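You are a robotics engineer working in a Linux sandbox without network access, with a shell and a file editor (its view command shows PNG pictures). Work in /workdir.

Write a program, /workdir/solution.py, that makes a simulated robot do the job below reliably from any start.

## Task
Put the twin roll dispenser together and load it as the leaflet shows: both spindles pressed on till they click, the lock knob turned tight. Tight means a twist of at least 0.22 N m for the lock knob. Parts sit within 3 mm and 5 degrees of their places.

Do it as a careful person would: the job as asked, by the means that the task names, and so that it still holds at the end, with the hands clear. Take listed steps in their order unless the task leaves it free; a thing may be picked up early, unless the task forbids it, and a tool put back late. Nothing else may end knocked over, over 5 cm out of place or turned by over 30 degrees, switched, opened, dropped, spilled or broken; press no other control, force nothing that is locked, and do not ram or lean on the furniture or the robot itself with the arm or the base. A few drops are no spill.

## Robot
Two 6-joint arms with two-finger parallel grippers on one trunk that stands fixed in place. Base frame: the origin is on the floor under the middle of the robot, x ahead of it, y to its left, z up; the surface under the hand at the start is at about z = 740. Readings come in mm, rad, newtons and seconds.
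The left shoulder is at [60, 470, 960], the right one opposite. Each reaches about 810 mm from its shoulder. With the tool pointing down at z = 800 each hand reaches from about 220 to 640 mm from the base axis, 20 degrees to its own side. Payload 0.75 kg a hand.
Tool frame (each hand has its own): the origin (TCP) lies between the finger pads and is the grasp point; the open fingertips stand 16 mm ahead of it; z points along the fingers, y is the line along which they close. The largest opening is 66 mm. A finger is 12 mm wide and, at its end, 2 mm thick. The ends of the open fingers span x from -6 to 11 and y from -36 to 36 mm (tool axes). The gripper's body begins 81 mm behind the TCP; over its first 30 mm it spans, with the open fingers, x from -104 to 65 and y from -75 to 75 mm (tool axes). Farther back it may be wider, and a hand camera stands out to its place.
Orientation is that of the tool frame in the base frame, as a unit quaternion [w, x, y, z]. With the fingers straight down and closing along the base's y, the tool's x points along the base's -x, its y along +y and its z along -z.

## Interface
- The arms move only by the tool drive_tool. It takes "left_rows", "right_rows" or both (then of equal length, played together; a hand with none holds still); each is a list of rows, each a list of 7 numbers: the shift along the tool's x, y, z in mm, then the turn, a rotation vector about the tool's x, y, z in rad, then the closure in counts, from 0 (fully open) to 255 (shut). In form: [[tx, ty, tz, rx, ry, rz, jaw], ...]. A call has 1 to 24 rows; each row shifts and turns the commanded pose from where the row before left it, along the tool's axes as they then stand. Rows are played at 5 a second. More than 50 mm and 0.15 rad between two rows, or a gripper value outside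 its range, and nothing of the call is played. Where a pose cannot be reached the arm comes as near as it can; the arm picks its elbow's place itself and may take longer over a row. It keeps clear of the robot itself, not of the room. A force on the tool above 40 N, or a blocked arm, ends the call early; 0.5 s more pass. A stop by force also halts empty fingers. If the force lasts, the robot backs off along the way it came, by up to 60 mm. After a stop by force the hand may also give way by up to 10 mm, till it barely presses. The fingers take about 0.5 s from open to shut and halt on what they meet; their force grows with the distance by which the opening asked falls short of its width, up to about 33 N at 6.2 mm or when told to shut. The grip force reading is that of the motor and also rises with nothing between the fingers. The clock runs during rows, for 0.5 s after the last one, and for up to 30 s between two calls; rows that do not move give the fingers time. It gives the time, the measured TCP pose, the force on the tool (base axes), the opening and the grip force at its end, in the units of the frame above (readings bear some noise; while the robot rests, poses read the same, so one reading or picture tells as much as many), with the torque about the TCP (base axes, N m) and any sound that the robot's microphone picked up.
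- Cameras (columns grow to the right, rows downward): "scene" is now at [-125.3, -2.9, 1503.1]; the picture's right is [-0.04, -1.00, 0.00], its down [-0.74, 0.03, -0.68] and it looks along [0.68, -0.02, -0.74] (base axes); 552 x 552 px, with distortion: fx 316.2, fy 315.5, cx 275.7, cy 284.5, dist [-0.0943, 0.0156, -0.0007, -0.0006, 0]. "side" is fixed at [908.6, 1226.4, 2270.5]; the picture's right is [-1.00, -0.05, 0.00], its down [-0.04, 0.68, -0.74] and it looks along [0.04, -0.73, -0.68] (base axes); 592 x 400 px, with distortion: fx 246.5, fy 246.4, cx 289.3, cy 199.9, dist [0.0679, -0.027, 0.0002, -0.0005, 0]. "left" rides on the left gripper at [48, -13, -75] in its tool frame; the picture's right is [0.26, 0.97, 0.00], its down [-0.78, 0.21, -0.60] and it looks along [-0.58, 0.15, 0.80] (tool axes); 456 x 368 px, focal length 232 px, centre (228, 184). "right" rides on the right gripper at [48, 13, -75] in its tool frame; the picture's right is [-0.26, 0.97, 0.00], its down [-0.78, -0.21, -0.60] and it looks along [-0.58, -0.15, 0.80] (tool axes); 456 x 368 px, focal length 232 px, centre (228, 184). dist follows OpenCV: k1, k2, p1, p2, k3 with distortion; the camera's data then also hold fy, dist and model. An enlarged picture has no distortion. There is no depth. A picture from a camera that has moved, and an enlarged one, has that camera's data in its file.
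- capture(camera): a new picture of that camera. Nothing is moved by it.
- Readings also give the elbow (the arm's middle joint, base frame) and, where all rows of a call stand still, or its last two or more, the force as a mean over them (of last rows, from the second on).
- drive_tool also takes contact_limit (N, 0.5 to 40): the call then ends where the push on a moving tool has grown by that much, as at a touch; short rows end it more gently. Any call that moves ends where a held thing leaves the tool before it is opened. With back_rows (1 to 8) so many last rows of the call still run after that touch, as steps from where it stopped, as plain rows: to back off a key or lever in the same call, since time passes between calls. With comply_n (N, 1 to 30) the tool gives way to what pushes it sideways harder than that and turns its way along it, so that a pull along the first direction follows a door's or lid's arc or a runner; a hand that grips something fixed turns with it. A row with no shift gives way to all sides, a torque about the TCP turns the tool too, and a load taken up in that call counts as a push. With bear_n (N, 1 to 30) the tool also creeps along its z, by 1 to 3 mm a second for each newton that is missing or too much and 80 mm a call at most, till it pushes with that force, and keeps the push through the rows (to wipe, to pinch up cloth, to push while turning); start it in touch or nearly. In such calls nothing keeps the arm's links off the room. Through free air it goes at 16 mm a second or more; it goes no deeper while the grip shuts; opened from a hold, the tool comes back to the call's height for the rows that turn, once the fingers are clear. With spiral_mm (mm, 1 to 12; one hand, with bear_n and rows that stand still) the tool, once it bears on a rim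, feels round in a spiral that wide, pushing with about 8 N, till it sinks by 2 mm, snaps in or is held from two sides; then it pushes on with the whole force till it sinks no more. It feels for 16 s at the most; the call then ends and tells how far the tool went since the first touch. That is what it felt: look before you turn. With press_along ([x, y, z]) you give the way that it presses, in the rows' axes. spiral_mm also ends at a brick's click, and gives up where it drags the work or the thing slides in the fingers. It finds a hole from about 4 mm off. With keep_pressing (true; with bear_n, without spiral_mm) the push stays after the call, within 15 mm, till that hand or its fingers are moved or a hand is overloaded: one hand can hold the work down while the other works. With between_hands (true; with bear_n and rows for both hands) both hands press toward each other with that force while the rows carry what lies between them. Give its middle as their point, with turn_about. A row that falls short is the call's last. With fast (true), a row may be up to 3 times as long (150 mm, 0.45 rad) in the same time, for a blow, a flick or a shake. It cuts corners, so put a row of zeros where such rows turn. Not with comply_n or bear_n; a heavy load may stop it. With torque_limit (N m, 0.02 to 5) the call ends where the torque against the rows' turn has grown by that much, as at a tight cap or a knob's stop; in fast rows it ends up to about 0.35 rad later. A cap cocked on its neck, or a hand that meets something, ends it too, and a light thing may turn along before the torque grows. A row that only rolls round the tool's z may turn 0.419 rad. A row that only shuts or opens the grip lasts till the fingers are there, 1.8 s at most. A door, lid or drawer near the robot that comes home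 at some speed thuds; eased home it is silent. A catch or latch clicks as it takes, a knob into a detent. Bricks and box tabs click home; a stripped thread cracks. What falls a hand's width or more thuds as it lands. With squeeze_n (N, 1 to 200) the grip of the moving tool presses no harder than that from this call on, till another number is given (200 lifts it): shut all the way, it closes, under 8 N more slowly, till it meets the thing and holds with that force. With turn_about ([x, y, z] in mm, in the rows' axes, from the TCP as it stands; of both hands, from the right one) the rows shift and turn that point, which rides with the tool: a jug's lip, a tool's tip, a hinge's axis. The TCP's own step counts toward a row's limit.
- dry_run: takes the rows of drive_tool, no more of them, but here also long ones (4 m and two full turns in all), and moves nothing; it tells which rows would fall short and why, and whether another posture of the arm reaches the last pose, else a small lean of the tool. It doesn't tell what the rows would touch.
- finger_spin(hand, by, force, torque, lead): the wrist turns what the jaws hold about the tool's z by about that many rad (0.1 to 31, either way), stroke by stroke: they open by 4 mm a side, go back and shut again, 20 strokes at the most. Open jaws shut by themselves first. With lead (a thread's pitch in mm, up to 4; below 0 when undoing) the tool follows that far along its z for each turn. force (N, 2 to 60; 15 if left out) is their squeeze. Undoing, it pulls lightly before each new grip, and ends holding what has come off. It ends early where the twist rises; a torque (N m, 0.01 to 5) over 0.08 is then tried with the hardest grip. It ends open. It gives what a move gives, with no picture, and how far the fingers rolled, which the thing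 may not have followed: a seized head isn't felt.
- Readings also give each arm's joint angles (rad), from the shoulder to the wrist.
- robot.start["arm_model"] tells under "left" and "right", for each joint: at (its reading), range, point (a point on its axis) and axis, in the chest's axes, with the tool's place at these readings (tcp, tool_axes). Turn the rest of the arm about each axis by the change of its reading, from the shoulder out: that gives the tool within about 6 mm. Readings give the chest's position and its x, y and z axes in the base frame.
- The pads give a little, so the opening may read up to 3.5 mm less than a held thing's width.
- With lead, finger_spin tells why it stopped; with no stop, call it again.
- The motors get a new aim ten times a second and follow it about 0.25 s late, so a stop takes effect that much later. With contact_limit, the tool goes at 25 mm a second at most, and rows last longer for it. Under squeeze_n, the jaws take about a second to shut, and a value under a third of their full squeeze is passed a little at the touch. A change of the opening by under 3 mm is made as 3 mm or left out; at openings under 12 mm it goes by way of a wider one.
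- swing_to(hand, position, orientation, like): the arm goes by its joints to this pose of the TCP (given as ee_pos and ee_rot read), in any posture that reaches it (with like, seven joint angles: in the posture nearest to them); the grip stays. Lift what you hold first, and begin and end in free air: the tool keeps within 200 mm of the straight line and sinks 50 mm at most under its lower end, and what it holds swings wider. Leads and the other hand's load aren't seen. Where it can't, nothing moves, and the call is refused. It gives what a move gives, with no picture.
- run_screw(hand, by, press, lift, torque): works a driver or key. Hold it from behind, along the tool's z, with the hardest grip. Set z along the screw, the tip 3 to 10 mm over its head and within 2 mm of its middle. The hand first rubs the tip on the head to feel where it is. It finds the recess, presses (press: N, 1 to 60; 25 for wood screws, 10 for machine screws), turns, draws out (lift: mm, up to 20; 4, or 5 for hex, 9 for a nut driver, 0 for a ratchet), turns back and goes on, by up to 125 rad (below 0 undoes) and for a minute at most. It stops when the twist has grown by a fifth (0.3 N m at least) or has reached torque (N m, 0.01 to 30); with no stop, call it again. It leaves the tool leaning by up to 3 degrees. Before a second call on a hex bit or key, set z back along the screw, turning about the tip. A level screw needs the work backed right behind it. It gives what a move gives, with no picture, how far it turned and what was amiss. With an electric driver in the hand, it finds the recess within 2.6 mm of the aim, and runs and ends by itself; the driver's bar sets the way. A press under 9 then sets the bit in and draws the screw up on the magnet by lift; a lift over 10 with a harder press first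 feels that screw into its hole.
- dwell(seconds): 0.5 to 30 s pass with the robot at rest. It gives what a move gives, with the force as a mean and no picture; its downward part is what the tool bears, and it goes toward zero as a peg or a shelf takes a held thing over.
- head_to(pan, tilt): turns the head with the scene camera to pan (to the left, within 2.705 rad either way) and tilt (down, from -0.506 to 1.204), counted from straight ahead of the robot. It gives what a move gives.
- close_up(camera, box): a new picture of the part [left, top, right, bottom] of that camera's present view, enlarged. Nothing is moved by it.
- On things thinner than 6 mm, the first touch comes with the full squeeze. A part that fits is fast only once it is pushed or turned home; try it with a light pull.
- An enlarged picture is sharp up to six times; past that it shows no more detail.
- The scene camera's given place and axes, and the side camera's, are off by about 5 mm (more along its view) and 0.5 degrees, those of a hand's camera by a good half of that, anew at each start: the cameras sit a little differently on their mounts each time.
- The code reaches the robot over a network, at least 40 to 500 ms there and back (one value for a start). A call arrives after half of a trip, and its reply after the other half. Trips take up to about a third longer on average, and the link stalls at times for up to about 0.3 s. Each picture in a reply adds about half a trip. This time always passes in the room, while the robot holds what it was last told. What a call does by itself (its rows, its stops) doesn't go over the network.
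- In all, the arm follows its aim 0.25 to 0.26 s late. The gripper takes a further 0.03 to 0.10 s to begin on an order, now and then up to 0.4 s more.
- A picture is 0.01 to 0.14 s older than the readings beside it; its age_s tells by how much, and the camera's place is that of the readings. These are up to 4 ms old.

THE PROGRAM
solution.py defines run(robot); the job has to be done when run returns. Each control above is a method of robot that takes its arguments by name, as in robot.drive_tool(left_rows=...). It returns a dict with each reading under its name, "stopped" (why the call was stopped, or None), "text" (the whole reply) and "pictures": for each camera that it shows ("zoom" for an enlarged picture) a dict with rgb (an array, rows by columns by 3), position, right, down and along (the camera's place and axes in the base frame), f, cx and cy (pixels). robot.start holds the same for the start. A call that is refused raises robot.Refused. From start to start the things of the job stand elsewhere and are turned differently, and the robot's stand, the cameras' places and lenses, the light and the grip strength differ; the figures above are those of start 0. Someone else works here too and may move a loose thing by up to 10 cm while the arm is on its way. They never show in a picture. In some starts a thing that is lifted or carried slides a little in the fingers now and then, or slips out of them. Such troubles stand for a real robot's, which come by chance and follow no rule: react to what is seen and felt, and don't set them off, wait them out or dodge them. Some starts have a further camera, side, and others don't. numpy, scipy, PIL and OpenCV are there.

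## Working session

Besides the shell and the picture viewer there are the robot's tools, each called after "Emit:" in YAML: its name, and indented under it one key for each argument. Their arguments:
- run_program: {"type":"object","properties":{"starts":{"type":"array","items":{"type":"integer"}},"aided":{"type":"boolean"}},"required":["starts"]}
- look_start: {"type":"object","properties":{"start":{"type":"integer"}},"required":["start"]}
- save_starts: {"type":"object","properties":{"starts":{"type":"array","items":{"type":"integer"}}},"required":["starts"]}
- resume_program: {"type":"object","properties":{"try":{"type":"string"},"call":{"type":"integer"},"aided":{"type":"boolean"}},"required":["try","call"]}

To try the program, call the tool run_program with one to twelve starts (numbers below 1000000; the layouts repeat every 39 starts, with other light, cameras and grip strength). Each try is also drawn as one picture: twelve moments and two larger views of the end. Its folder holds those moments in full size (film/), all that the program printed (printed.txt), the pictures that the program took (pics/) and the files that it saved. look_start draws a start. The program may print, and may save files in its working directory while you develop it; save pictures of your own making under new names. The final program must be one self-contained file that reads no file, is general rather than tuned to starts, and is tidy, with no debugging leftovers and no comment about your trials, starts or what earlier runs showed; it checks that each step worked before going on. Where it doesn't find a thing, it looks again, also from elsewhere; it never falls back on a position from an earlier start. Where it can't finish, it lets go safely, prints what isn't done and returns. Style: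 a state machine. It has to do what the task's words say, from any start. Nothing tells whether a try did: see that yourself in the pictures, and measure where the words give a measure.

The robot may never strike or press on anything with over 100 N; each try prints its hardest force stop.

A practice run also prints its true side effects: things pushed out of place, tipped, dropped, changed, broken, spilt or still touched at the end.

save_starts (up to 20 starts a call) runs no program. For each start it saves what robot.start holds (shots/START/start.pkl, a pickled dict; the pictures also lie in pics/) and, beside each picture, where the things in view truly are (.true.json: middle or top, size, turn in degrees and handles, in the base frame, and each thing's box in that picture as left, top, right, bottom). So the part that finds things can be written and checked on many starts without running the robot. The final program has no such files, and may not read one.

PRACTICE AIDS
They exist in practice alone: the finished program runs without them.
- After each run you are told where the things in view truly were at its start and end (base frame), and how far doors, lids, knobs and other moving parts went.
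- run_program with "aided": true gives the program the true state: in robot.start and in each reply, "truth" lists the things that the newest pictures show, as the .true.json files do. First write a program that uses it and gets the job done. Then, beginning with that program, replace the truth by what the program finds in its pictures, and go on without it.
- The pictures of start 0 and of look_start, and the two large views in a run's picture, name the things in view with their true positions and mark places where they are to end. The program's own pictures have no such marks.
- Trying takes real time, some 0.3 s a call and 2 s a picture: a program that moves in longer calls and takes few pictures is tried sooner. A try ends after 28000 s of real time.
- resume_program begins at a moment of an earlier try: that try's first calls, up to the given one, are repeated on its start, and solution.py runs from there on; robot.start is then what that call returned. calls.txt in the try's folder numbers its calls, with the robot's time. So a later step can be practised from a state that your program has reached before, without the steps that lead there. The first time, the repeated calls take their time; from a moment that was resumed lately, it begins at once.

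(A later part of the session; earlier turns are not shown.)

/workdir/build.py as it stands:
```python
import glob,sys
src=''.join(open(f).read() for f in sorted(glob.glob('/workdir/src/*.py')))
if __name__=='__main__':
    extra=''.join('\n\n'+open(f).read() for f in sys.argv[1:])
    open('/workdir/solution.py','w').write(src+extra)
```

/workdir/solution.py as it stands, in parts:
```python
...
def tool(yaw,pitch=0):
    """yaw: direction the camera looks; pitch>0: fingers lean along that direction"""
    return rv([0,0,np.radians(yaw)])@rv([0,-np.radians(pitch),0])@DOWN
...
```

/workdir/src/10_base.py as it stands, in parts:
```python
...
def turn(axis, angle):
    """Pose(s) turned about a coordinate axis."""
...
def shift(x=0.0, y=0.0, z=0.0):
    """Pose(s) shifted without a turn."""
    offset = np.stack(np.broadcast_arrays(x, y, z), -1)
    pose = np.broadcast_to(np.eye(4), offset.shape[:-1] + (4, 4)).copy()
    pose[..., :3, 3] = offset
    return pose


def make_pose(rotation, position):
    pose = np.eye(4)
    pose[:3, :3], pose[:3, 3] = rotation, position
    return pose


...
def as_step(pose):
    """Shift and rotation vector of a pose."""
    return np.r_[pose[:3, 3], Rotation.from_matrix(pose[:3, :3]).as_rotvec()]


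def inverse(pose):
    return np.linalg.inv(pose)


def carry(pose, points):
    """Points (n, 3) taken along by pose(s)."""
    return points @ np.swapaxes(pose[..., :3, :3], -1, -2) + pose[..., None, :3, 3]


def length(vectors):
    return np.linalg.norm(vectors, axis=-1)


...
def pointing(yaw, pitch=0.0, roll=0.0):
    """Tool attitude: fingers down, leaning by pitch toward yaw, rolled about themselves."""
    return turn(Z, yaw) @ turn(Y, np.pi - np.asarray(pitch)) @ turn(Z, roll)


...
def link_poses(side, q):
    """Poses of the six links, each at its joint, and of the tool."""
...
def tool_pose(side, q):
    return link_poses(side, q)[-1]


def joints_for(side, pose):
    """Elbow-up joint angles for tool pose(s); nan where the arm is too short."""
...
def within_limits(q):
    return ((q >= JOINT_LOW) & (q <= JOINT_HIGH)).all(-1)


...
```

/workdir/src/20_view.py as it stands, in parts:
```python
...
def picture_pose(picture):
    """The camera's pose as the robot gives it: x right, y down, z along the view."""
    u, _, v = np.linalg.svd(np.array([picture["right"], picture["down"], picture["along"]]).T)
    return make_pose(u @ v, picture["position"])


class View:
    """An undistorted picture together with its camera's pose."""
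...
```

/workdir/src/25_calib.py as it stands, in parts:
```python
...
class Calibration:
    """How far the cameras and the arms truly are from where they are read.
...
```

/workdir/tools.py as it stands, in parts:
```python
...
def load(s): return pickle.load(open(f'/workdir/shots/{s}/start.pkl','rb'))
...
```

```bash
cd /workdir && python3 - <<'EOF'
import numpy as np, tools
np.set_printoptions(precision=3,suppress=True,linewidth=200)
for i in range(39):
    s=tools.load(i); p=s['pictures']
    print(i,[(k,v.get('model'),v['rgb'].shape[:2],v['f']) for k,v in p.items() if k!='side'],p['scene']['position'],p['scene'].get('dist'), np.round(s['chest position'],1))
EOF
```

```text
0 [('scene', 'radial', (552, 552), 316.2), ('right', None, (368, 456), 232.5), ('left', None, (368, 456), 232.5)] [-125.3   -2.9 1503.1] [-0.094  0.016 -0.001 -0.001  0.   ] [  0.    0.1 959.9]
1 [('scene', 'radial', (552, 552), 307.5), ('right', None, (368, 456), 232.5), ('left', None, (368, 456), 232.5)] [-135.2   -1.5 1490. ] [-0.094  0.016 -0.001 -0.001  0.   ] [ -0.   -0.1 960. ]
2 [('scene', 'radial', (552, 552), 299.5), ('right', None, (368, 456), 232.5), ('left', None, (368, 456), 232.5)] [-122.     0.9 1508.6] [-0.094  0.016 -0.001 -0.001  0.   ] [  0.   -0.  959.8]
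3 [('scene', 'radial', (552, 552), 262.2), ('right', None, (368, 456), 232.5), ('left', None, (368, 456), 232.5)] [-131.    -6.7 1495.3] [-0.094  0.016 -0.001 -0.001  0.   ] [  0.1   0.  960. ]
4 [('scene', 'radial', (552, 552), 335.5), ('right', None, (368, 456), 232.5), ('left', None, (368, 456), 232.5)] [-133.9   -5.8 1491.8] [-0.094  0.016 -0.001 -0.001  0.   ] [ -0.  -0. 960.]
5 [('scene', 'radial', (552, 552), 276.4), ('right', None, (368, 456), 232.5), ('left', None, (368, 456), 232.5)] [-135.1   -1.  1490.1] [-0.094  0.016 -0.001 -0.001  0.   ] [ -0.1  -0.1 960.2]
6 [('scene', 'radial', (552, 552), 272.1), ('right', None, (368, 456), 232.5), ('left', None, (368, 456), 232.5)] [-127.5    3.5 1499.9] [-0.094  0.016 -0.001 -0.001  0.   ] [ -0.1  -0.  959.9]
7 [('scene', 'radial', (552, 552), 333.1), ('right', None, (368, 456), 232.5), ('left', None, (368, 456), 232.5)] [-136.3   -5.2 1489. ] [-0.094  0.016 -0.001 -0.001  0.   ] [ -0.    0.1 960. ]
8 [('scene', 'radial', (552, 552), 250.8), ('right', None, (368, 456), 232.5), ('left', None, (368, 456), 232.5)] [-138.2  -10.3 1487.7] [-0.094  0.016 -0.001 -0.001  0.   ] [  0.    0.1 960.1]
9 [('scene', 'radial', (552, 552), 283.4), ('right', None, (368, 456), 232.5), ('left', None, (368, 456), 232.5)] [-119.5   -5.7 1514. ] [-0.094  0.016 -0.001 -0.001  0.   ] [  0.    0.1 960. ]
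10 [('scene', 'radial', (552, 552), 282.5), ('right', None, (368, 456), 232.5), ('left', None, (368, 456), 232.5)] [-127.7    4.1 1499.6] [-0.094  0.016 -0.001 -0.001  0.   ] [ -0.    0.1 960. ]
11 [('scene', 'radial', (552, 552), 263.3), ('right', None, (368, 456), 232.5), ('left', None, (368, 456), 232.5)] [-122.6   -3.3 1507.7] [-0.094  0.016 -0.001 -0.001  0.   ] [  0.1   0.1 960.1]
12 [('scene', 'radial', (552, 552), 297.3), ('right', None, (368, 456), 232.5), ('left', None, (368, 456), 232.5)] [-129.3   -3.1 1497.2] [-0.094  0.016 -0.001 -0.001  0.   ] [ -0.1   0.1 960.1]
13 [('scene', 'radial', (552, 552), 278.9), ('right', None, (368, 456), 232.5), ('left', None, (368, 456), 232.5)] [-123.9   -7.4 1505.2] [-0.094  0.016 -0.001 -0.001  0.   ] [ -0.    0.1 959.9]
14 [('scene', 'radial', (552, 552), 309.2), ('right', None, (368, 456), 232.5), ('left', None, (368, 456), 232.5)] [-130.    -7.7 1496.7] [-0.094  0.016 -0.001 -0.001  0.   ] [  0.   -0.  959.9]
15 [('scene', 'radial', (552, 552), 332.5), ('right', None, (368, 456), 232.5), ('left', None, (368, 456), 232.5)] [-121.6   -8.7 1510.3] [-0.094  0.016 -0.001 -0.001  0.   ] [  0.   -0.1 960. ]
16 [('scene', 'radial', (552, 552), 280.7), ('right', None, (368, 456), 232.5), ('left', None, (368, 456), 232.5)] [-132.7  -15.6 1494.9] [-0.094  0.016 -0.001 -0.001  0.   ] [ -0.   -0.1 960. ]
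17 [('scene', 'radial', (552, 552), 252.6), ('right', None, (368, 456), 232.5), ('left', None, (368, 456), 232.5)] [-136.3   -0.9 1488.8] [-0.094  0.016 -0.001 -0.001  0.   ] [  0.   -0.1 960.1]
18 [('scene', 'radial', (552, 552), 250.1), ('right', None, (368, 456), 232.5), ('left', None, (368, 456), 232.5)] [-121.4    4.1 1510.1] [-0.094  0.016 -0.001 -0.001  0.   ] [ -0.   -0.1 960.1]
19 [('scene', 'radial', (552, 552), 283.1), ('right', None, (368, 456), 232.5), ('left', None, (368, 456), 232.5)] [-135.5   -5.7 1490. ] [-0.094  0.016 -0.001 -0.001  0.   ] [  0.1  -0.1 959.9]
20 [('scene', 'radial', (552, 552), 302.4), ('right', None, (368, 456), 232.5), ('left', None, (368, 456), 232.5)] [-125.1    1.4 1503.3] [-0.094  0.016 -0.001 -0.001  0.   ] [ -0.  -0. 960.]
21 [('scene', 'radial', (552, 552), 305.8), ('right', None, (368, 456), 232.5), ('left', None, (368, 456), 232.5)] [-133.7   -7.4 1492.2] [-0.094  0.016 -0.001 -0.001  0.   ] [  0.   -0.  960.1]
22 [('scene', 'radial', (552, 552), 308.6), ('right', None, (368, 456), 232.5), ('left', None, (368, 456), 232.5)] [-134.7   -4.7 1490.8] [-0.094  0.016 -0.001 -0.001  0.   ] [  0.1   0.  960.1]
23 [('scene', 'radial', (552, 552), 304.9), ('right', None, (368, 456), 232.5), ('left', None, (368, 456), 232.5)] [-127.6   -3.6 1499.6] [-0.094  0.016 -0.001 -0.001  0.   ] [  0.   -0.1 960.2]
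24 [('scene', 'radial', (552, 552), 266.9), ('right', None, (368, 456), 232.5), ('left', None, (368, 456), 232.5)] [-121.    -0.5 1510.4] [-0.094  0.016 -0.001 -0.001  0.   ] [ -0.1  -0.1 960. ]
25 [('scene', 'radial', (552, 552), 325.9), ('right', None, (368, 456), 232.5), ('left', None, (368, 456), 232.5)] [-130.2  -10.7 1496.9] [-0.094  0.016 -0.001 -0.001  0.   ] [ -0.1  -0.  960. ]
26 [('scene', 'radial', (552, 552), 308.8), ('right', None, (368, 456), 232.5), ('left', None, (368, 456), 232.5)] [-134.6   -3.3 1490.9] [-0.094  0.016 -0.001 -0.001  0.   ] [  0.1   0.  960. ]
27 [('scene', 'radial', (552, 552), 281.2), ('right', None, (368, 456), 232.5), ('left', None, (368, 456), 232.5)] [-135.7   -3.8 1489.6] [-0.094  0.016 -0.001 -0.001  0.   ] [  0.1   0.1 960. ]
28 [('scene', 'radial', (552, 552), 322.7), ('right', None, (368, 456), 232.5), ('left', None, (368, 456), 232.5)] [-125.2    5.5 1503.5] [-0.094  0.016 -0.001 -0.001  0.   ] [  0.1   0.1 960. ]
29 [('scene', 'radial', (552, 552), 304.8), ('right', None, (368, 456), 232.5), ('left', None, (368, 456), 232.5)] [-135.5   -4.7 1489.8] [-0.094  0.016 -0.001 -0.001  0.   ] [ -0.2   0.1 960. ]
30 [('scene', 'radial', (552, 552), 282.8), ('right', None, (368, 456), 232.5), ('left', None, (368, 456), 232.5)] [-131.7   -0.7 1494.1] [-0.094  0.016 -0.001 -0.001  0.   ] [ -0.   -0.1 959.9]
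31 [('scene', 'radial', (552, 552), 312.6), ('right', None, (368, 456), 232.5), ('left', None, (368, 456), 232.5)] [-128.4  -13.7 1500.2] [-0.094  0.016 -0.001 -0.001  0.   ] [ -0.  -0. 960.]
32 [('scene', 'radial', (552, 552), 329.3), ('right', None, (368, 456), 232.5), ('left', None, (368, 456), 232.5)] [-124.9   -9.7 1504.7] [-0.094  0.016 -0.001 -0.001  0.   ] [  0.2  -0.  960.2]
33 [('scene', 'radial', (552, 552), 275.6), ('right', None, (368, 456), 232.5), ('left', None, (368, 456), 232.5)] [-132.6   -1.8 1492.9] [-0.094  0.016 -0.001 -0.001  0.   ] [  0.1   0.1 960.1]
34 [('scene', 'radial', (552, 552), 290.8), ('right', None, (368, 456), 232.5), ('left', None, (368, 456), 232.5)] [-132.4    2.5 1493.3] [-0.094  0.016 -0.001 -0.001  0.   ] [ -0.   -0.1 960. ]
35 [('scene', 'radial', (552, 552), 305.8), ('right', None, (368, 456), 232.5), ('left', None, (368, 456), 232.5)] [-129.5   -4.9 1497.2] [-0.094  0.016 -0.001 -0.001  0.   ] [ -0.   -0.  959.9]
36 [('scene', 'radial', (552, 552), 282.7), ('right', None, (368, 456), 232.5), ('left', None, (368, 456), 232.5)] [-122.9   -8.9 1507.8] [-0.094  0.016 -0.001 -0.001  0.   ] [ -0.3   0.  960. ]
37 [('scene', 'radial', (552, 552), 274.5), ('right', None, (368, 456), 232.5), ('left', None, (368, 456), 232.5)] [-139.7    8.8 1485.9] [-0.094  0.016 -0.001 -0.001  0.   ] [  0.2   0.  960.1]
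38 [('scene', 'radial', (552, 552), 283.1), ('right', None, (368, 456), 232.5), ('left', None, (368, 456), 232.5)] [-122.8    6.1 1507.6] [-0.094  0.016 -0.001 -0.001  0.   ] [  0.1   0.  959.8]
```

```bash
cd /workdir && cat > src/30_hand.py <<'EOF'


# -------------------------------------------------------------------- hands

class Trouble(Exception):
    """A move did not go as planned; the job takes stock before it goes on."""


def joint_loads(side, q, load):
    """Torques (N m) that the arm's weight and a load (kg) put on the joints."""
    links = link_poses(side, q)
    masses = ((1, 0.8, (42, 0, 210)), (2, 0.6, (0, 0, 150)), (4, 0.9, (0, 0, 90)), (5, load, (0, 0, HAND)))
    torques = np.zeros(np.shape(q))
    for joint, axis in ((1, Y), (2, Y), (3, Z), (4, Y)):
        link = links[joint]
        direction = link[..., :3, axis] * (SIDES[side] if axis == Z else 1)
        for carrier, mass, centre in masses:
            if carrier >= joint:
                arm = carry(links[carrier], np.array([centre]))[..., 0, :] - link[..., :3, 3]
                torques[..., joint] -= 0.00981 * mass * np.cross(direction, arm)[..., 2]
    return torques


def between(start, end, steps):
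    """Poses along the straight way from one pose to another, without the first."""
    spin = as_step(inverse(start) @ end)[3:]
    return np.array([make_pose(start[:3, :3] @ cv2.Rodrigues(spin * t)[0],
                               start[:3, 3] + t * (end[:3, 3] - start[:3, 3]))
                     for t in np.arange(1, steps + 1) / steps])


class Hand:
    """One arm with its gripper, steered to true poses in spite of its soft joints.

    A joint rests short of its command by a sag that grows with its torque and by
    a band of friction on the side that it came from. The commands lead by both,
    and what is left over is learnt from move to move.
    """

    SAG = np.array([0, 2.8, 1.9, 3.0, 3.0, 0]) / 1000
    BAND = np.array([1.2, 3.5, 3.0, 2.4, 3.3, 3.0]) / 1000
    BAND_PER_TORQUE = np.array([0, 1.4, 1.4, 0, 0, 0]) / 1000
    OPENING = 66.0

    def __init__(self, rig, side):
        self.rig, self.side = rig, side
        self.read(rig.robot.start)
        self.command = self.read_pose
        self.ways, self.extra_sag, self.extra_band = np.zeros((3, 6))
        self.jaw, self.load = 0, 0.0

    def read(self, reply):
        w, x, y, z = reply[self.side + "_ee_rot"]
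        self.read_pose = make_pose(Rotation.from_quat([x, y, z, w]).as_matrix(), reply[self.side + "_ee_pos"])
        self.q = joints_for(self.side, self.read_pose)
        if np.isnan(self.q).any():
            self.q = np.delete(reply[self.side + "_joint angles"], 2)
        self.width = reply[self.side + "_grip_width"]

    @property
    def pose(self):
        return self.rig.calibration.tool(self.side, self.q)

    def joints(self, poses):
        q = self.rig.calibration.joints(self.side, poses)
        if np.isnan(q).any():
            raise Trouble(f"the {self.side} arm does not reach")
        return q

    def commands(self, path):
        """Commanded poses that take the joints along a path."""
        ways = []
        for step in np.diff(np.vstack([self.q, path]), axis=0):
            self.ways = np.where(abs(step) > 6e-4, np.sign(step), self.ways)
            ways.append(self.ways)
        torques = joint_loads(self.side, path, self.load)
        band = self.BAND + self.BAND_PER_TORQUE * abs(torques) + self.extra_band
        return tool_pose(self.side, path - self.SAG * torques + self.extra_sag + np.array(ways) * band)

    def learn(self, target):
        miss = np.clip(target - self.q, -0.01, 0.01)
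        self.extra_sag = np.clip(self.extra_sag + 0.6 * miss, -0.03, 0.03)
        self.extra_band = np.clip(self.extra_band + 0.25 * miss * self.ways, -0.7 * self.BAND, 0.01)

    def drive(self, rows, **options):
        """Play rows of six numbers at the present jaw; gives the last reply."""
        rows = [[*map(float, row), self.jaw] for row in rows]
        for first in range(0, len(rows), 24):
            reply = self.rig.act("drive_tool", **{self.side + "_rows": rows[first:first + 24]}, **options)
            if reply["stopped"]:
                self.command = self.read_pose
                break
        return reply

    def follow(self, poses, free=True, **options):
        """Take the tool through true poses. In free air a stop is trouble."""
        path = self.joints(poses)
        rows = []
        for command in self.commands(path):
            step = as_step(inverse(self.command) @ command)
            parts = int(max(length(step[:3]) / 48, length(step[3:]) / 0.145)) + 1
            for pose in between(self.command, command, parts):
                rows.append(as_step(inverse(self.command) @ pose))
                self.command = pose
        reply = self.drive(rows + [np.zeros(6)], **options)
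        if free and reply["stopped"]:
            raise Trouble(f"the {self.side} hand was stopped: {reply['stopped']}")
        if free:
            self.learn(path[-1])
        return reply

    def go(self, pose, pace=20.0, **options):
        """Move straight to a true pose, by pace mm a row at most."""
        step = as_step(inverse(self.pose) @ pose)
        steps = int(max(length(step[:3]) / pace, length(step[3:]) / 0.1)) + 1
        return self.follow(between(self.pose, pose, steps), **options)

    def settle(self, pose, tolerance=0.6, point=(0, 0, 0)):
        """Go to a pose and correct until a point of the tool is within the tolerance."""
        for _ in range(6):
            self.go(pose)
            if length(carry(self.pose, np.array([point])) - carry(pose, np.array([point]))) < tolerance:
                break

    def swing(self, q):
        """Go by the joints to a posture."""
        self.command = self.commands(np.array([q]))[0]
        x, y, z, w = Rotation.from_matrix(self.command[:3, :3]).as_quat()
        reply = self.rig.act("swing_to", hand=self.side, position=self.command[:3, 3].tolist(),
                             orientation=[w, x, y, z], like=np.insert(q, 2, 0).tolist())
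        if reply["stopped"]:
            self.command = self.read_pose
            raise Trouble(f"the {self.side} arm was stopped: {reply['stopped']}")

    def open(self, width=OPENING, **options):
        self.jaw = int(round(255 * (1 - width / self.OPENING)))
        return self.drive([np.zeros(6)] * 2, **options)


class Rig:
    """The robot with its calibration: both hands and the cameras."""

    def __init__(self, robot):
        self.robot, self.calibration = robot, Calibration()
        self.hands = {side: Hand(self, side) for side in SIDES}
        self.lenses = {camera: dict(robot.start["pictures"][camera]) for camera in ("scene", *SIDES)}
        self.mounts = {side: inverse(hand.read_pose) @ picture_pose(self.lenses[side])
                       for side, hand in self.hands.items()}

    def act(self, control, **arguments):
        try:
            reply = getattr(self.robot, control)(**arguments)
        except self.robot.Refused as refusal:
            raise Trouble(f"{control} was refused: {refusal}") from None
        for hand in self.hands.values():
            hand.read(reply)
        return reply

    def camera_pose(self, camera, picture=None):
        """True pose of a camera, now or when it took a picture."""
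        if camera == "scene":
            return self.calibration.camera_pose(camera, picture_pose(picture or self.lenses[camera]))
        hand = self.hands[camera]
        given = picture_pose(picture) if picture else hand.read_pose @ self.mounts[camera]
        return self.calibration.camera_pose(camera, given, hand.q)

    def picture(self, camera, points=None):
        """A hand camera's whole picture, or any camera's enlarged one around some points."""
        if points is None:
            return self.robot.capture(camera=camera)["pictures"][camera]
        lens = self.lenses[camera]
        size = np.array(lens["rgb"].shape[1::-1])
        local = carry(inverse(self.camera_pose(camera)), np.asarray(points, float))
        local = local[local[:, 2] > 0.5 * length(local)]
        if not len(local):
            return None
        matrix = np.array([[lens["f"], 0, lens["cx"]], [0, lens.get("fy", lens["f"]), lens["cy"]], [0, 0, 1]])
        pixels = cv2.projectPoints(local, np.zeros(3), np.zeros(3), matrix,
                                   np.array(lens.get("dist", np.zeros(5))))[0][:, 0]
        low, high = np.clip(pixels.min(0), 0, size), np.clip(pixels.max(0), 0, size)
        if (high - low).min() < 1:
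            return None
        extent = size * np.clip(((high - low) / size).max(), 0.17, 1)
        corner = np.clip((low + high - extent) / 2, 0, size - extent)
        box = np.round(np.r_[corner, corner + extent]).astype(int).tolist()
        return self.robot.close_up(camera=camera, box=box)["pictures"]["zoom"]

    def view(self, camera, points=None):
        picture = self.picture(camera, points)
        return picture and View(camera, picture, self.camera_pose(camera, picture))
EOF
cat > dev.py <<'EOF'
# ---- dev only
import pickle as _pk, time as _tm, os as _os, sys as _sys, traceback as _tb
np.set_printoptions(precision=2,suppress=True,linewidth=200)
class Logged:
    def __init__(s,robot):
        s.r=robot; s.start=robot.start; s.Refused=robot.Refused; s.log=[('start',{},robot.start)]; s.n=0; s.t=robot.start.get('time',0)
    def __getattr__(s,k):
        f=getattr(s.r,k)
        def g(**a):
            r=f(**a); s.n+=1; s.log.append((k,a,dict(r))); s.t=r.get('time',s.t); return r
        return g
    def save(s): _pk.dump(s.log,open('log.pkl','wb'))
EOF
cat > e.py <<'EOF'
TOUR=[(340,-470,960,0,0,0),(330,-250,1000,-15,0,0),(380,-80,950,0,0,-1.2),(420,-130,960,22,0,1.3),(520,-300,950,15,0,2.5),(520,-440,960,0,0,-2.5),(450,-540,1000,-10,0,1.3),(400,-350,950,0,22,0.5),(420,-220,950,0,-22,-0.5),(470,-30,960,35,0,0)]
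def tour_pose(side,x,y,z,pitch,tilt,roll):
    s=SIDES[side]
    return shift(x,s*y,z)@turn(Z,s*np.arctan2(y+470,x-60))@turn(X,s*tilt*DEG)@pointing(0,pitch*DEG,s*roll)
def park(h):
    s=SIDES[h.side]; h.swing(joints_for(h.side,shift(230,-640*s,1080)@pointing(-45*s*DEG)))
def run(robot):
    R=Logged(robot); rig=Rig(R)
    print(_os.getcwd(),_os.path.exists('/workdir/tmp/c0.pkl'),__name__)
    for h in rig.hands.values(): park(h)
    for x in (370,660):
        for y in (-560,-280,0,280,560):
            rig.picture('scene',[[x+i*150,y+j*160,TABLE] for i,j in ((1,0),(-1,0),(0,1),(0,-1))])
    rec=[]
    for side,h in rig.hands.items():
        for t in TOUR:
            q=joints_for(side,tour_pose(side,*t)); h.swing(q); rec.append((side,'swing',q,h.q.copy(),h.ways.copy(),h.command))
            rig.picture(side)
        if SERVO:
          rng=np.random.default_rng(0)
          for k in range(4):
            P=tour_pose(side,*[(380,-80,1000,0,0,-1.2),(470,-30,1000,35,0,0),(380,-400,1000,0,0,1),(480,-250,1000,0,0,0)][k])
            h.swing(h.joints(P))
            for T in [shift(z=-40)@P,shift(z=-60)@P,shift(2,-1,-60)@P,shift(2,-1,-75)@P]:
                for i in range(3):
                    h.go(T); rec.append((side,'go',h.joints(T),h.q.copy(),h.ways.copy(),h.command)); print(side,k,i,(h.pose-T)[:3,3],(h.q-h.joints(T))*1000,h.ways)
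        park(h)
    R.save(); _pk.dump(rec,open('rec.pkl','wb')); print('.'*1500)
SERVO=True
EOF
python3 build.py dev.py e.py && python3 - <<'EOF'
exec(open('/workdir/solution.py').read())
for t in TOUR:
    q=joints_for('right',tour_pose('right',*t)); print(q,within_limits(q),joint_loads('right',q,0),joints_for('left',tour_pose('left',*t))-q)
EOF
```

```text
[ 0.   -0.2   2.13  0.    1.21  0.  ] True [0.   3.29 3.3  0.   0.   0.  ] [-0.  0.  0. -0.  0. -0.]
[ 0.68  0.15  1.6  -0.    1.65  0.  ] True [ 0.    5.39  3.27 -0.   -0.21  0.  ] [0. 0. 0. 0. 0. 0.]
[ 0.88  0.55  1.14 -0.    1.45 -1.2 ] True [ 0.    7.68  3.51 -0.    0.    0.  ] [0. 0. 0. 0. 0. 0.]
[ 0.76  0.26  1.62 -0.    0.88  1.3 ] True [0.   6.38 3.67 0.   0.3  0.  ] [0. 0. 0. 0. 0. 0.]
[0.35 0.32 1.53 0.   1.03 2.5 ] True [ 0.    6.64  3.6  -0.    0.21  0.  ] [0. 0. 0. 0. 0. 0.]
[ 0.07  0.38  1.38  0.    1.38 -2.5 ] True [0.   6.83 3.47 0.   0.   0.  ] [0. 0. 0. 0. 0. 0.]
[-0.18  0.26  1.44 -0.    1.62  1.3 ] True [ 0.    6.06  3.36  0.   -0.14  0.  ] [0. 0. 0. 0. 0. 0.]
[0.13 0.11 1.86 0.39 1.28 0.16] True [ 0.    5.05  3.19 -0.27 -0.1   0.  ] [0. 0. 0. 0. 0. 0.]
[ 0.78  0.35  1.52 -0.39  1.36 -0.23] True [ 0.    6.52  3.33  0.28 -0.08  0.  ] [0. 0. 0. 0. 0. 0.]
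[0.82 0.5  1.31 0.   0.72 0.  ] True [0.   7.84 3.89 0.   0.46 0.  ] [0. 0. 0. 0. 0. 0.]
```

Emit:
run_program:
  starts: [0,8,17]
  aided: true

```text
start 0: the program ran to its end; ended at 172 s after 158 calls; force stops 0; side effects: none; picture: runs/007_start0/film.png
truly, at the start (base frame, mm): back plate middle [480.0, 0.0, 811.0], turned -90.0 degrees; dispenser cover middle [426.0, -402.0, 805.0], turned -165.0 degrees; shutter middle [309.0, -197.0, 793.0], turned -116.0 degrees; brake ring middle [276.0, 407.0, 745.0], turned 144.0 degrees; pink toilet roll middle [315.0, 21.0, 789.0], turned -73.0 degrees; brake ring middle [300.0, 306.0, 745.0], turned 53.0 degrees; pink toilet roll middle [431.0, 402.0, 789.0], turned 118.0 degrees; lock knob middle [284.0, -88.0, 751.0], turned 50.0 degrees; roll spindle middle [612.0, 71.0, 758.0], turned 84.0 degrees; roll spindle middle [382.0, 224.0, 758.0], turned 175.0 degrees; slotted block middle [309.0, -197.0, 754.0], turned -116.0 degrees
truly, at the end (base frame, mm): back plate middle [480.0, 0.0, 811.0], turned -90.0 degrees; dispenser cover middle [426.0, -402.0, 805.0], turned -165.0 degrees; shutter middle [309.0, -197.0, 793.0], turned -116.0 degrees; brake ring middle [276.0, 407.0, 745.0], turned 144.0 degrees; pink toilet roll middle [315.0, 21.0, 789.0], turned -73.0 degrees; brake ring middle [300.0, 306.0, 745.0], turned 53.0 degrees; pink toilet roll middle [431.0, 402.0, 789.0], turned 118.0 degrees; lock knob middle [284.0, -88.0, 751.0], turned 50.0 degrees; roll spindle middle [612.0, 71.0, 758.0], turned 84.0 degrees; roll spindle middle [382.0, 224.0, 758.0], turned 175.0 degrees

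right 3 1 [-0.3  0.2 -2.2] [-0.35  1.76  4.62  2.45 -4.91 -0.93] [ 1.  1.  1.  1. -1.  1.]
right 3 2 [-0.4  0.2 -0.6] [-0.05 -0.92  3.51  1.97 -3.06 -0.55] [ 1. -1. -1. -1.  1.  1.]
right 3 0 [0.5 0.1 2.7] [ -0.5    0.97 -10.79   0.49  11.76  -0.77] [ 1.  1.  1. -1. -1.  1.]
right 3 1 [0.4 0.  0.1] [-0.39  1.16 -2.21 -0.    1.06 -0.56] [ 1. -1.  1. -1. -1.  1.]
right 3 2 [ 0.3 -0.1  0.1] [-0.48  0.68 -1.45 -0.    0.77 -0.65] [ 1. -1.  1. -1. -1.  1.]
right 3 0 [0.3 0.7 0.6] [ 1.21  0.23 -2.43 -0.49  0.25  3.09] [-1.  1. -1. -1.  1. -1.]
right 3 1 [-1.2 -1.  -2.3] [ 0.34  1.23  5.89 -2.54 -0.34  0.73] [-1.  1.  1. -1.  1. -1.]
right 3 2 [ 0.3 -0.3  0.6] [-1.05  1.34 -4.22  0.48  4.83 -1.32] [-1. -1. -1.  1.  1. -1.]
right 3 0 [-0.5  0.5  1.1] [ 1.4  -7.34  8.25  0.05 -9.16  1.21] [ 1.  1.  1.  1. -1.  1.]
right 3 1 [ 0.1 -0.5 -0.9] [-1.85  0.03  3.05  2.02 -3.55 -2.55] [-1.  1. -1.  1.  1. -1.]
right 3 2 [ 0.6 -0.2 -0.5] [-1.77  1.65 -0.98  2.02 -1.14 -2.46] [ 1.  1. -1. -1.  1.  1.]
..........................................................................................................................................................................................................................................................................................................................................................................................................................................................................................................................................................................................................................................................................................................................................................................................................................................................................................................................................................................................................................................................................................................................................................................................................................................................................................................................................................................................................................................................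..................................................................................................

start 8: the program ran to its end; ended at 226 s after 158 calls; force stops 0; side effects: none; picture: runs/007_start8/film.png
truly, at the start (base frame, mm): back plate middle [538.0, -211.0, 811.0], turned 81.0 degrees; dispenser cover middle [523.0, -522.0, 805.0], turned 97.0 degrees; shutter middle [355.0, -356.0, 793.0], turned -87.0 degrees; brake ring middle [368.0, 192.0, 745.0], turned -138.0 degrees; pink toilet roll middle [475.0, 47.0, 789.0], turned -161.0 degrees; brake ring middle [294.0, -8.0, 745.0], turned 168.0 degrees; pink toilet roll middle [489.0, 244.0, 789.0], turned 107.0 degrees; lock knob middle [286.0, -388.0, 751.0], turned -46.0 degrees; roll spindle middle [342.0, 319.0, 758.0], turned -118.0 degrees; roll spindle middle [360.0, -237.0, 758.0], turned 149.0 degrees; slotted block middle [355.0, -356.0, 754.0], turned -87.0 degrees; dispenser leaflet middle [782.0, -220.0, 873.0], turned -83.0 degrees
truly, at the end (base frame, mm): back plate middle [538.0, -211.0, 811.0], turned 81.0 degrees; dispenser cover middle [523.0, -522.0, 805.0], turned 97.0 degrees; shutter middle [355.0, -356.0, 793.0], turned -87.0 degrees; brake ring middle [368.0, 192.0, 745.0], turned -138.0 degrees; pink toilet roll middle [475.0, 47.0, 789.0], turned -161.0 degrees; brake ring middle [294.0, -8.0, 745.0], turned 168.0 degrees; pink toilet roll middle [489.0, 244.0, 789.0], turned 107.0 degrees; lock knob middle [286.0, -388.0, 751.0], turned -46.0 degrees; roll spindle middle [342.0, 319.0, 758.0], turned -118.0 degrees; roll spindle middle [360.0, -237.0, 758.0], turned 149.0 degrees; slotted block middle [355.0, -356.0, 754.0], turned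 -87.0 degrees
1.]
right 3 1 [ 0.2 -0.5 -0.9] [-0.1   5.22 -5.31 -2.47  6.88  4.48] [ 1.  1. -1. -1.  1.  1.]
right 3 2 [0.3 0.  0.8] [-0.09 -0.91 -1.24 -0.48  0.21 -0.18] [ 1. -1.  1.  1. -1. -1.]
right 3 0 [-0.2  0.4  3. ] [ 0.53 -5.34 -1.6   1.01  2.58  0.14] [ 1.  1.  1.  1. -1. -1.]
right 3 1 [-1.3 -0.2 -3.3] [ 0.91  4.06  4.73 -0.02 -0.54  0.75] [ 1.  1.  1. -1. -1. -1.]
right 3 2 [ 0.2 -1.1 -0.9] [-2.45  0.91  1.6   0.49 -0.57 -2.73] [-1. -1. -1. -1. -1. -1.]
right 3 0 [-0.9  0.   0.9] [ 1.07 -4.85  4.79 -0.48 -1.88  1.01] [-1.  1. -1. -1.  1. -1.]
right 3 1 [-0.2  0.4  0.3] [ 1.14 -1.57  1.52 -0.48 -1.9   1.08] [-1.  1. -1. -1.  1. -1.]
right 3 2 [0.  0.5 0.4] [ 1.33 -2.22  2.24 -0.97 -3.91  1.38] [-1.  1. -1. -1.  1. -1.]
right 3 0 [ 0.1 -1.4 -0.9] [-2.91  0.27  2.67  0.48 -0.99 -1.26] [-1.  1.  1.  1. -1. -1.]
right 3 1 [ 0.6 -0.9 -2. ] [-2.65  4.91 -1.16  0.97  0.14 -1.13] [ 1.  1. -1.  1.  1.  1.]
right 3 2 [-1.4 -0.1  1.7] [ 1.37 -7.27  6.05 -0.49 -0.72  1.33] [ 1. -1.  1. -1.  1.  1.]
..........................................................................................................................................................................................................................................................................................................................................................................................................................................................................................................................................................................................................................................................................................................................................................................................................................................................................................................................................................................................................................................................................................................................................................................................................................................................................................................................................................................................................................................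..................................................................................................................

start 17: the program ran to its end; ended at 244 s after 158 calls; force stops 0; side effects: none; picture: runs/007_start17/film.png
truly, at the start (base frame, mm): back plate middle [443.0, -13.0, 811.0], turned 178.0 degrees; dispenser cover middle [518.0, -378.0, 805.0], turned -179.0 degrees; shutter middle [445.0, -214.0, 793.0], turned -66.0 degrees; brake ring middle [327.0, 138.0, 745.0], turned -63.0 degrees; pink toilet roll middle [562.0, 170.0, 789.0], turned -27.0 degrees; brake ring middle [433.0, 214.0, 745.0], turned -161.0 degrees; pink toilet roll middle [666.0, 418.0, 789.0], turned 162.0 degrees; lock knob middle [401.0, -127.0, 751.0], turned 180.0 degrees; roll spindle middle [526.0, 336.0, 758.0], turned -30.0 degrees; roll spindle middle [311.0, 343.0, 758.0], turned 148.0 degrees; slotted block middle [445.0, -214.0, 754.0], turned -66.0 degrees
truly, at the end (base frame, mm): back plate middle [443.0, -13.0, 811.0], turned 178.0 degrees; dispenser cover middle [518.0, -378.0, 805.0], turned -179.0 degrees; shutter middle [445.0, -214.0, 793.0], turned -66.0 degrees; brake ring middle [327.0, 138.0, 745.0], turned -63.0 degrees; pink toilet roll middle [562.0, 170.0, 789.0], turned -27.0 degrees; brake ring middle [433.0, 214.0, 745.0], turned -161.0 degrees; pink toilet roll middle [666.0, 418.0, 789.0], turned 162.0 degrees; lock knob middle [401.0, -127.0, 751.0], turned 180.0 degrees; roll spindle middle [526.0, 336.0, 758.0], turned -30.0 degrees; roll spindle middle [311.0, 343.0, 758.0], turned 148.0 degrees
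1.]
right 3 1 [ 0.4  0.8 -0.4] [ 0.69 -0.28  1.81  1.   -5.89  0.35] [ 1.  1.  1. -1. -1.  1.]
right 3 2 [-0.1 -0.2 -0.5] [-0.68  2.44 -2.21  0.97  3.66  0.94] [-1.  1. -1. -1.  1.  1.]
right 3 0 [ 0.7 -0.3  1. ] [ 0.19  2.92 -8.14 -3.49  8.12  0.77] [ 1.  1.  1. -1. -1. -1.]
right 3 1 [-1.   0.1 -1.2] [ 0.35 -2.29  7.81  1.99 -6.   -0.27] [ 1. -1.  1.  1. -1. -1.]
right 3 2 [0.1 0.4 1.5] [ 0.24 -3.25  0.15  1.01 -1.26  1.79] [ 1.  1. -1. -1.  1. -1.]
right 3 0 [ 0.6 -0.3  0.5] [-1.56 -2.05  1.63  1.04 -3.93 -1.96] [-1.  1. -1. -1.  1. -1.]
right 3 1 [ 0.4 -1.  -0.1] [-1.01  3.09 -4.66 -3.02  6.4  -0.53] [ 1.  1. -1. -1.  1.  1.]
right 3 2 [-0.3 -0.3 -0.5] [-1.09 -1.35  3.9   1.99 -3.02  2.67] [ 1. -1.  1.  1. -1.  1.]
right 3 0 [-0.7  0.2  1.3] [ 0.86 -1.67 -1.74  0.49  5.36 -1.38] [ 1.  1.  1. -1. -1. -1.]
right 3 1 [ 0.1  0.5 -1.4] [ 0.84  2.39  0.92 -0.   -3.3   0.67] [-1.  1.  1. -1. -1.  1.]
right 3 2 [0.2 0.  0.4] [ 1.64 -0.44 -0.65 -4.52  0.1   2.64] [-1. -1. -1. -1.  1. -1.]
.........................................................................................................................................................................................................................................................................................................................................................................................................................................................................................................................................................................................................................................................................................................................................................................................................................................................................................................................................................................................................................................................................................................................................................................................................................................................................................................................................................................................................................................................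...................................................................................................
```

```bash
cd /workdir; head -1 runs/007_start0/printed.txt; cat > an12.py <<'EOF'
import build; exec(build.src)
import pickle,sys
np.set_printoptions(precision=1,suppress=True,linewidth=220)
rec=pickle.load(open('runs/007_start8/rec.pkl','rb'))
pq=pc=None
for side,k,t,q,w,c in rec:
    c=joints_for(side,c)
    if pq is not None and side=='right': print(k[:2],'dc',(c-pc)*1e3,'dq',(q-pq)*1e3,'c-q',(c-q)*1e3,'tau',joint_loads(side,q,0)[1:3])
    pq,pc=q,c
EOF
python3 an12.py | sed 's/  */ /g'
```

```text
/workdir/runs/007_start0 True <run_path>
sw dc [-481.9 -654.1 760.9 3.5 -101.2 -8.9] dq [-482.1 -661.3 760.2 1. -105.3 2.3] c-q [ 1.2 0.5 -1.3 2.4 -0.2 -5. ] tau [3.3 3.3]
sw dc [ 683.7 349.2 -546.6 -0. 448.4 0. ] dq [ 684.4 351.2 -527.5 3.1 438.9 -4.6] c-q [ 0.5 -1.5 -20.4 -0.7 9.2 -0.4] tau [5.4 3.3]
sw dc [ 200. 388.3 -455. -4.8 -206.3 -1200. ] dq [ 198.9 392.6 -457. -3.4 -194.2 -1199.5] c-q [ 1.6 -5.8 -18.4 -2.1 -2.9 -0.8] tau [7.7 3.5]
sw dc [-129.2 -310.9 487.7 -0. -569. 2506. ] dq [-125.9 -285.3 467.6 -0.9 -568. 2500.5] c-q [ -1.7 -31.4 1.7 -1.1 -3.9 4.6] tau [6.4 3.7]
sw dc [-402.8 85.2 -99. 4.8 151.3 1200. ] dq [-405.3 59.3 -81.3 3.2 146.5 1197.7] c-q [ 0.7 -5.4 -16. 0.4 0.9 6.9] tau [6.6 3.6]
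sw dc [ -288.9 60.5 -151. -4.8 353.1 -5006. ] dq [ -285.6 62.7 -155. -5.1 354.8 -4992.9] c-q [ -2.6 -7.6 -12. 0.7 -0.8 -6.2] tau [6.8 3.5]
sw dc [-242.7 -146.9 77.8 4.8 236.9 3806. ] dq [-241.4 -126.2 65.5 2.6 233. 3797.5] c-q [ -3.9 -28.4 0.4 2.9 3. 2.3] tau [6.1 3.4]
sw dc [ 314.7 -142.2 416.7 394.2 -346.8 -1146. ] dq [ 308.9 -144.1 413.7 391.1 -337.3 -1141.6] c-q [ 2. -26.5 3.4 6. -6.4 -2.2] tau [5.1 3.2]
sw dc [ 641.3 255.2 -356.4 -787. 90.8 -393.1] dq [ 642.9 234.7 -337.7 -770.9 83.8 -395.3] c-q [ 0.4 -5.9 -15.2 -10.1 0.7 0. ] tau [6.5 3.3]
sw dc [ 44.6 150.7 -207.7 392.8 -649.9 239.1] dq [ 44.3 153.2 -209.9 377.8 -637.5 235.3] c-q [ 0.8 -8.4 -13. 4.8 -11.8 3.8] tau [7.8 3.9]
go dc [ 63. 44.1 -178.8 -4.8 764.2 -1206. ] dq [ 61.8 40.5 -186.4 4.7 750. -1203.6] c-q [ 1.9 -4.8 -5.3 -4.7 2.4 1.4] tau [7.7 3.5]
go dc [ 0.6 2.1 -18.1 -2. 8.6 7.5] dq [ 1.5 5.2 -7.4 -10.9 6.6 11.4] c-q [ 1. -7.8 -16.1 4.2 4.4 -2.5] tau [7.7 3.5]
go dc [ -3. -30.7 12.9 8.9 -4. -7. ] dq [ -1.9 -5. 1.4 12.5 1.5 -11.9] c-q [ -0.2 -33.5 -4.6 0.6 -1.1 2.4] tau [7.7 3.5]
go dc [ 0.9 38.8 50.4 -3.9 -62.5 4.7] dq [ 0.5 3.1 58.9 -1.3 -66.3 4.9] c-q [ 0.1 2.2 -13.1 -2. 2.6 2.2] tau [7.7 3.5]
go dc [ 0.4 7.5 -16.8 -2.2 5.7 -0. ] dq [ 0.2 12.1 -10.1 -1.3 5.9 0.3] c-q [ 0.4 -2.4 -19.9 -3. 2.4 1.8] tau [7.7 3.5]
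go dc [ 0.3 -32.8 12.5 -1.2 -3.9 -0.2] dq [-0.2 -4.9 -3.2 -3. 1.5 0.3] c-q [ 0.9 -30.3 -4.3 -1.1 -2.9 1.3] tau [7.7 3.5]
go dc [-3.9 32.6 0.6 4. -2. -6.5] dq [-0.4 3. 2.4 2. -5. -0.7] c-q [-2.5 -0.7 -6. 1. 0.1 -4.5] tau [7.7 3.5]
go dc [ -2.8 0.5 -14.3 -0.3 4.8 -3.6] dq [-3.7 7.6 -8.9 0.7 9.5 -2. ] c-q [ -1.7 -7.8 -11.3 -0. -4.7 -6.1] tau [7.7 3.5]
go dc [ 0.3 -32. 17.2 -2.8 -6.6 -1.9] dq [ 0.1 -3.9 3.9 -3. -6.6 -5.6] c-q [ -1.5 -36. 2. 0.2 -4.7 -2.3] tau [7.7 3.5]
go dc [ 0.2 34.9 37.2 2.9 -44.1 6.2] dq [ -0.2 6.6 33. 1.7 -37.3 4. ] c-q [ -1.2 -7.7 6.1 1.4 -11.5 -0.1] tau [7.7 3.5]
go dc [ 0.3 0.2 4. 0.3 -5.9 -3.5] dq [ 0.1 -0.3 7.7 -1.7 -9.6 0.4] c-q [-0.9 -7.2 2.4 3.4 -7.8 -4.1] tau [7.7 3.5]
go dc [ 0.3 0.5 -16.9 1.7 6.7 -0.9] dq [-0.7 2.4 -5.9 1.7 5.7 -1. ] c-q [ 0. -9.1 -8.6 3.4 -6.8 -3.9] tau [7.7 3.5]
go dc [ -57.8 -67.2 129.7 0.3 -666.7 1207.9] dq [ -57.3 -70.3 123. -0.2 -673.6 1209.2] c-q [-0.4 -6. -1.9 3.9 0.1 -5.3] tau [7.8 3.9]
go dc [ -0.3 2.6 -16.7 0.4 8.4 -5.6] dq [ -0.4 2.8 -1.3 5.1 10. -12.8] c-q [ -0.3 -6.2 -17.3 -0.7 -1.5 2. ] tau [7.8 3.9]
go dc [ 0.1 0.2 -3.7 -5. 0.6 6.6] dq [ -1. 3.9 -11.8 0.3 5.4 3.5] c-q [ 0.8 -9.9 -9.2 -6. -6.3 5. ] tau [7.9 3.9]
go dc [ 1. 16. 55.2 -4.1 -61.1 3.8] dq [ 1.1 10.7 50.7 -7.7 -64.6 9.2] c-q [ 0.7 -4.6 -4.7 -2.4 -2.8 -0.5] tau [7.9 3.8]
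go dc [ 0.1 4.1 -16.3 4.9 4.3 -5.8] dq [-0.2 5.4 -4.6 -4.6 1. 0.7] c-q [ 1. -5.9 -16.3 7.1 0.5 -7. ] tau [7.9 3.8]
go dc [ 0.2 -30. -1.4 6.4 2.4 -4.7] dq [ 0.4 0.9 -7.2 7.1 8.9 -8.5] c-q [ 0.8 -36.8 -10.6 6.3 -6. -3.1] tau [7.9 3.8]
go dc [-4.5 31.1 12.5 4.4 -4.8 -4.3] dq [-1.8 -1. 4.7 15. -7.7 -8.8] c-q [-2. -4.7 -2.8 -4.3 -3.1 1.4] tau [7.9 3.8]
go dc [ -2.4 1.4 -14.3 -9.9 3.9 5.4] dq [ 0.3 1.2 0.2 -18.7 3.4 14.2] c-q [ -4.7 -4.5 -17.3 4.5 -2.7 -7.4] tau [7.9 3.8]
go dc [-2.7 0.4 -2.7 6.3 -0.2 -7.3] dq [-3.3 0.6 -1. 5.5 -7. -7.4] c-q [ -4.1 -4.7 -19. 5.3 4.2 -7.3] tau [7.9 3.8]
go dc [ 0.2 16.4 37.6 2.5 -40.4 -1.8] dq [ -0.7 17.8 20.8 5.4 -31.1 -3.3] c-q [-3.2 -6.1 -2.2 2.4 -5.2 -5.8] tau [7.9 3.8]
go dc [ 4.3 -31.8 1. -3.7 -2.5 3.1] dq [ 1.5 -2.5 1. -4. -2.1 4. ] c-q [ -0.4 -35.5 -2.2 2.7 -5.6 -6.7] tau [7.9 3.8]
go dc [-3.8 31. 0.1 2.3 -0.7 -3.6] dq [-0.9 -0.3 1.4 3.1 0.8 -4.8] c-q [-3.3 -4.2 -3.5 1.9 -7.2 -5.5] tau [7.9 3.8]
go dc [-597.6 -575.3 593.9 -6.8 597.6 1010.1] dq [-603. -573.5 588.8 -4.3 592.8 1001.1] c-q [ 2.1 -6. 1.6 -0.6 -2.3 3.5] tau [4.3 3.3]
go dc [ 2. -22.9 4. -1.5 9.3 6.8] dq [ 4.1 -2.7 1.7 -4. 6. 7.3] c-q [ 0.1 -26.2 3.8 1.9 0.9 3. ] tau [4.3 3.3]
go dc [-4.9 -3.5 2.5 3.2 -7.5 0.6] dq [-2.4 -7.2 4.1 4.6 -4.8 0.5] c-q [ -2.4 -22.5 2.2 0.6 -1.9 3.2] tau [4.2 3.3]
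go dc [ 0.6 45.2 41.5 -2.8 -65.8 0.2] dq [ -3.1 27.1 40.3 1.3 -65.8 -1.2] c-q [ 1.3 -4.4 3.4 -3.5 -1.9 4.5] tau [4.3 3.2]
go dc [ 4.4 0.9 0.8 -3.1 0.3 1.2] dq [ 0.3 -0.7 4.2 -1.8 -2.3 1. ] c-q [ 5.4 -2.8 0. -4.8 0.7 4.7] tau [4.3 3.2]
go dc [ 3. 1.5 -18.4 -1.5 4.9 0.3] dq [ 6.6 0.4 -0.8 -3.6 2.7 -0.9] c-q [ 1.8 -1.6 -17.5 -2.7 2.9 5.9] tau [4.3 3.2]
go dc [ -8.3 6.5 -8.5 4.8 0.9 -11. ] dq [-1.3 7.3 -9.5 0. 2.2 -1.4] c-q [ -5.1 -2.4 -16.5 2.1 1.6 -3.8] tau [4.3 3.2]
go dc [-5.1 -0.5 17.1 1.5 -3.1 -1.4] dq [-6.7 1.6 1. 2.5 0.7 -1.3] c-q [-3.6 -4.5 -0.4 1.1 -2.1 -3.9] tau [4.3 3.2]
go dc [ 4.6 -20.5 -0.3 -4.4 -1.7 -0.3] dq [ 0.1 -0.6 -0. -0. 0.6 -6.2] c-q [ 1. -24.4 -0.6 -3.2 -4.4 2.1] tau [4.3 3.2]
go dc [ 0.5 39.6 28.9 -0.6 -52.8 10.9] dq [ 0.6 18.7 32.3 -5.1 -57.6 11.8] c-q [ 0.8 -3.5 -4.1 1.3 0.3 1.1] tau [4.4 3.2]
go dc [ -0.1 1.1 -17.3 5.7 5.8 -7.9] dq [ 0.8 2.7 -7.8 3.1 5.6 -1.4] c-q [ -0. -5.1 -13.5 3.8 0.5 -5.4] tau [4.4 3.2]
go dc [ -4.6 -20.7 15.8 1.1 -2.8 -3.9] dq [-2. -4.4 1. 3.7 1.2 -5.5] c-q [ -2.6 -21.4 1.3 1.2 -3.5 -3.7] tau [4.4 3.2]
go dc [ 275.7 436.6 -719.8 -3.5 300.6 -994.9] dq [ 271.3 422. -716.4 0.6 293.6 -1001. ] c-q [ 1.8 -6.8 -2. -2.8 3.5 2.4] tau [7.1 3.5]
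go dc [ 1.1 0.7 -15.6 -2.5 6.6 7. ] dq [ 1.2 6. -8. -5.5 13.6 10.8] c-q [ 1.7 -12.1 -9.7 0.1 -3.4 -1.3] tau [7.1 3.5]
go dc [ 0.1 -27.8 15.7 3.8 -6.1 -4.5] dq [ 0. -6.1 4.1 2. -6.7 -4.7] c-q [ 1.8 -33.8 1.9 1.9 -2.9 -1.2] tau [7.1 3.5]
go dc [ 0.1 37.5 46.7 0.4 -59.6 0.1] dq [ 0.6 9.4 45.2 1.5 -57.1 0.3] c-q [ 1.2 -5.7 3.3 0.8 -5.4 -1.4] tau [7.1 3.5]
go dc [-0.4 4.5 1.4 -2.3 -2.2 -0.1] dq [ 0.4 9.4 6.3 -1. -3.1 0.6] c-q [ 0.4 -10.6 -1.6 -0.5 -4.5 -2.1] tau [7.1 3.4]
go dc [ -4.1 -27.1 -15. 0. 0.5 -0.6] dq [-3.4 -3.1 -3.1 0.5 -0. -3.5] c-q [ -0.3 -34.5 -13.5 -0.9 -4. 0.7] tau [7.1 3.4]
go dc [-1.7 27.8 -8.8 -0.4 6.1 -2. ] dq [-0.3 -1.2 -4.2 -1. 1.5 -0.1] c-q [ -1.8 -5.5 -18. -0.4 0.6 -1.2] tau [7.1 3.4]
go dc [-0.9 4.1 -4.1 0.4 1.6 -0.9] dq [ 0.1 3.3 -3.3 -0. -0. 0.1] c-q [ -2.8 -4.6 -18.8 0. 2.2 -2.1] tau [7.1 3.4]
go dc [-1. 1.3 -1.3 0.3 1.6 -0.9] dq [ 0.2 -0.7 0.7 -0.5 -2. 0.3] c-q [ -3.9 -2.6 -20.9 0.8 5.9 -3.3] tau [7.1 3.4]
go dc [ -1.1 14.6 45.3 2. -46.8 -1.2] dq [ -4.2 15.3 31.1 1.5 -40.5 -2.6] c-q [-0.8 -3.3 -6.6 1.4 -0.4 -1.8] tau [7.2 3.4]
go dc [ 4.9 -0.2 -17.4 -0.3 7. 4. ] dq [ 0.3 4.6 -3.8 0.5 1.1 0.1] c-q [ 3.8 -8.2 -20.2 0.6 5.5 2. ] tau [7.2 3.4]
go dc [ 2.3 -30.1 15.5 -2. -0.1 1. ] dq [ 4. -12.2 7.2 -1.5 -0.9 2.5] c-q [ 2. -26.1 -11.9 0. 6.2 0.5] tau [7.1 3.4]
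```

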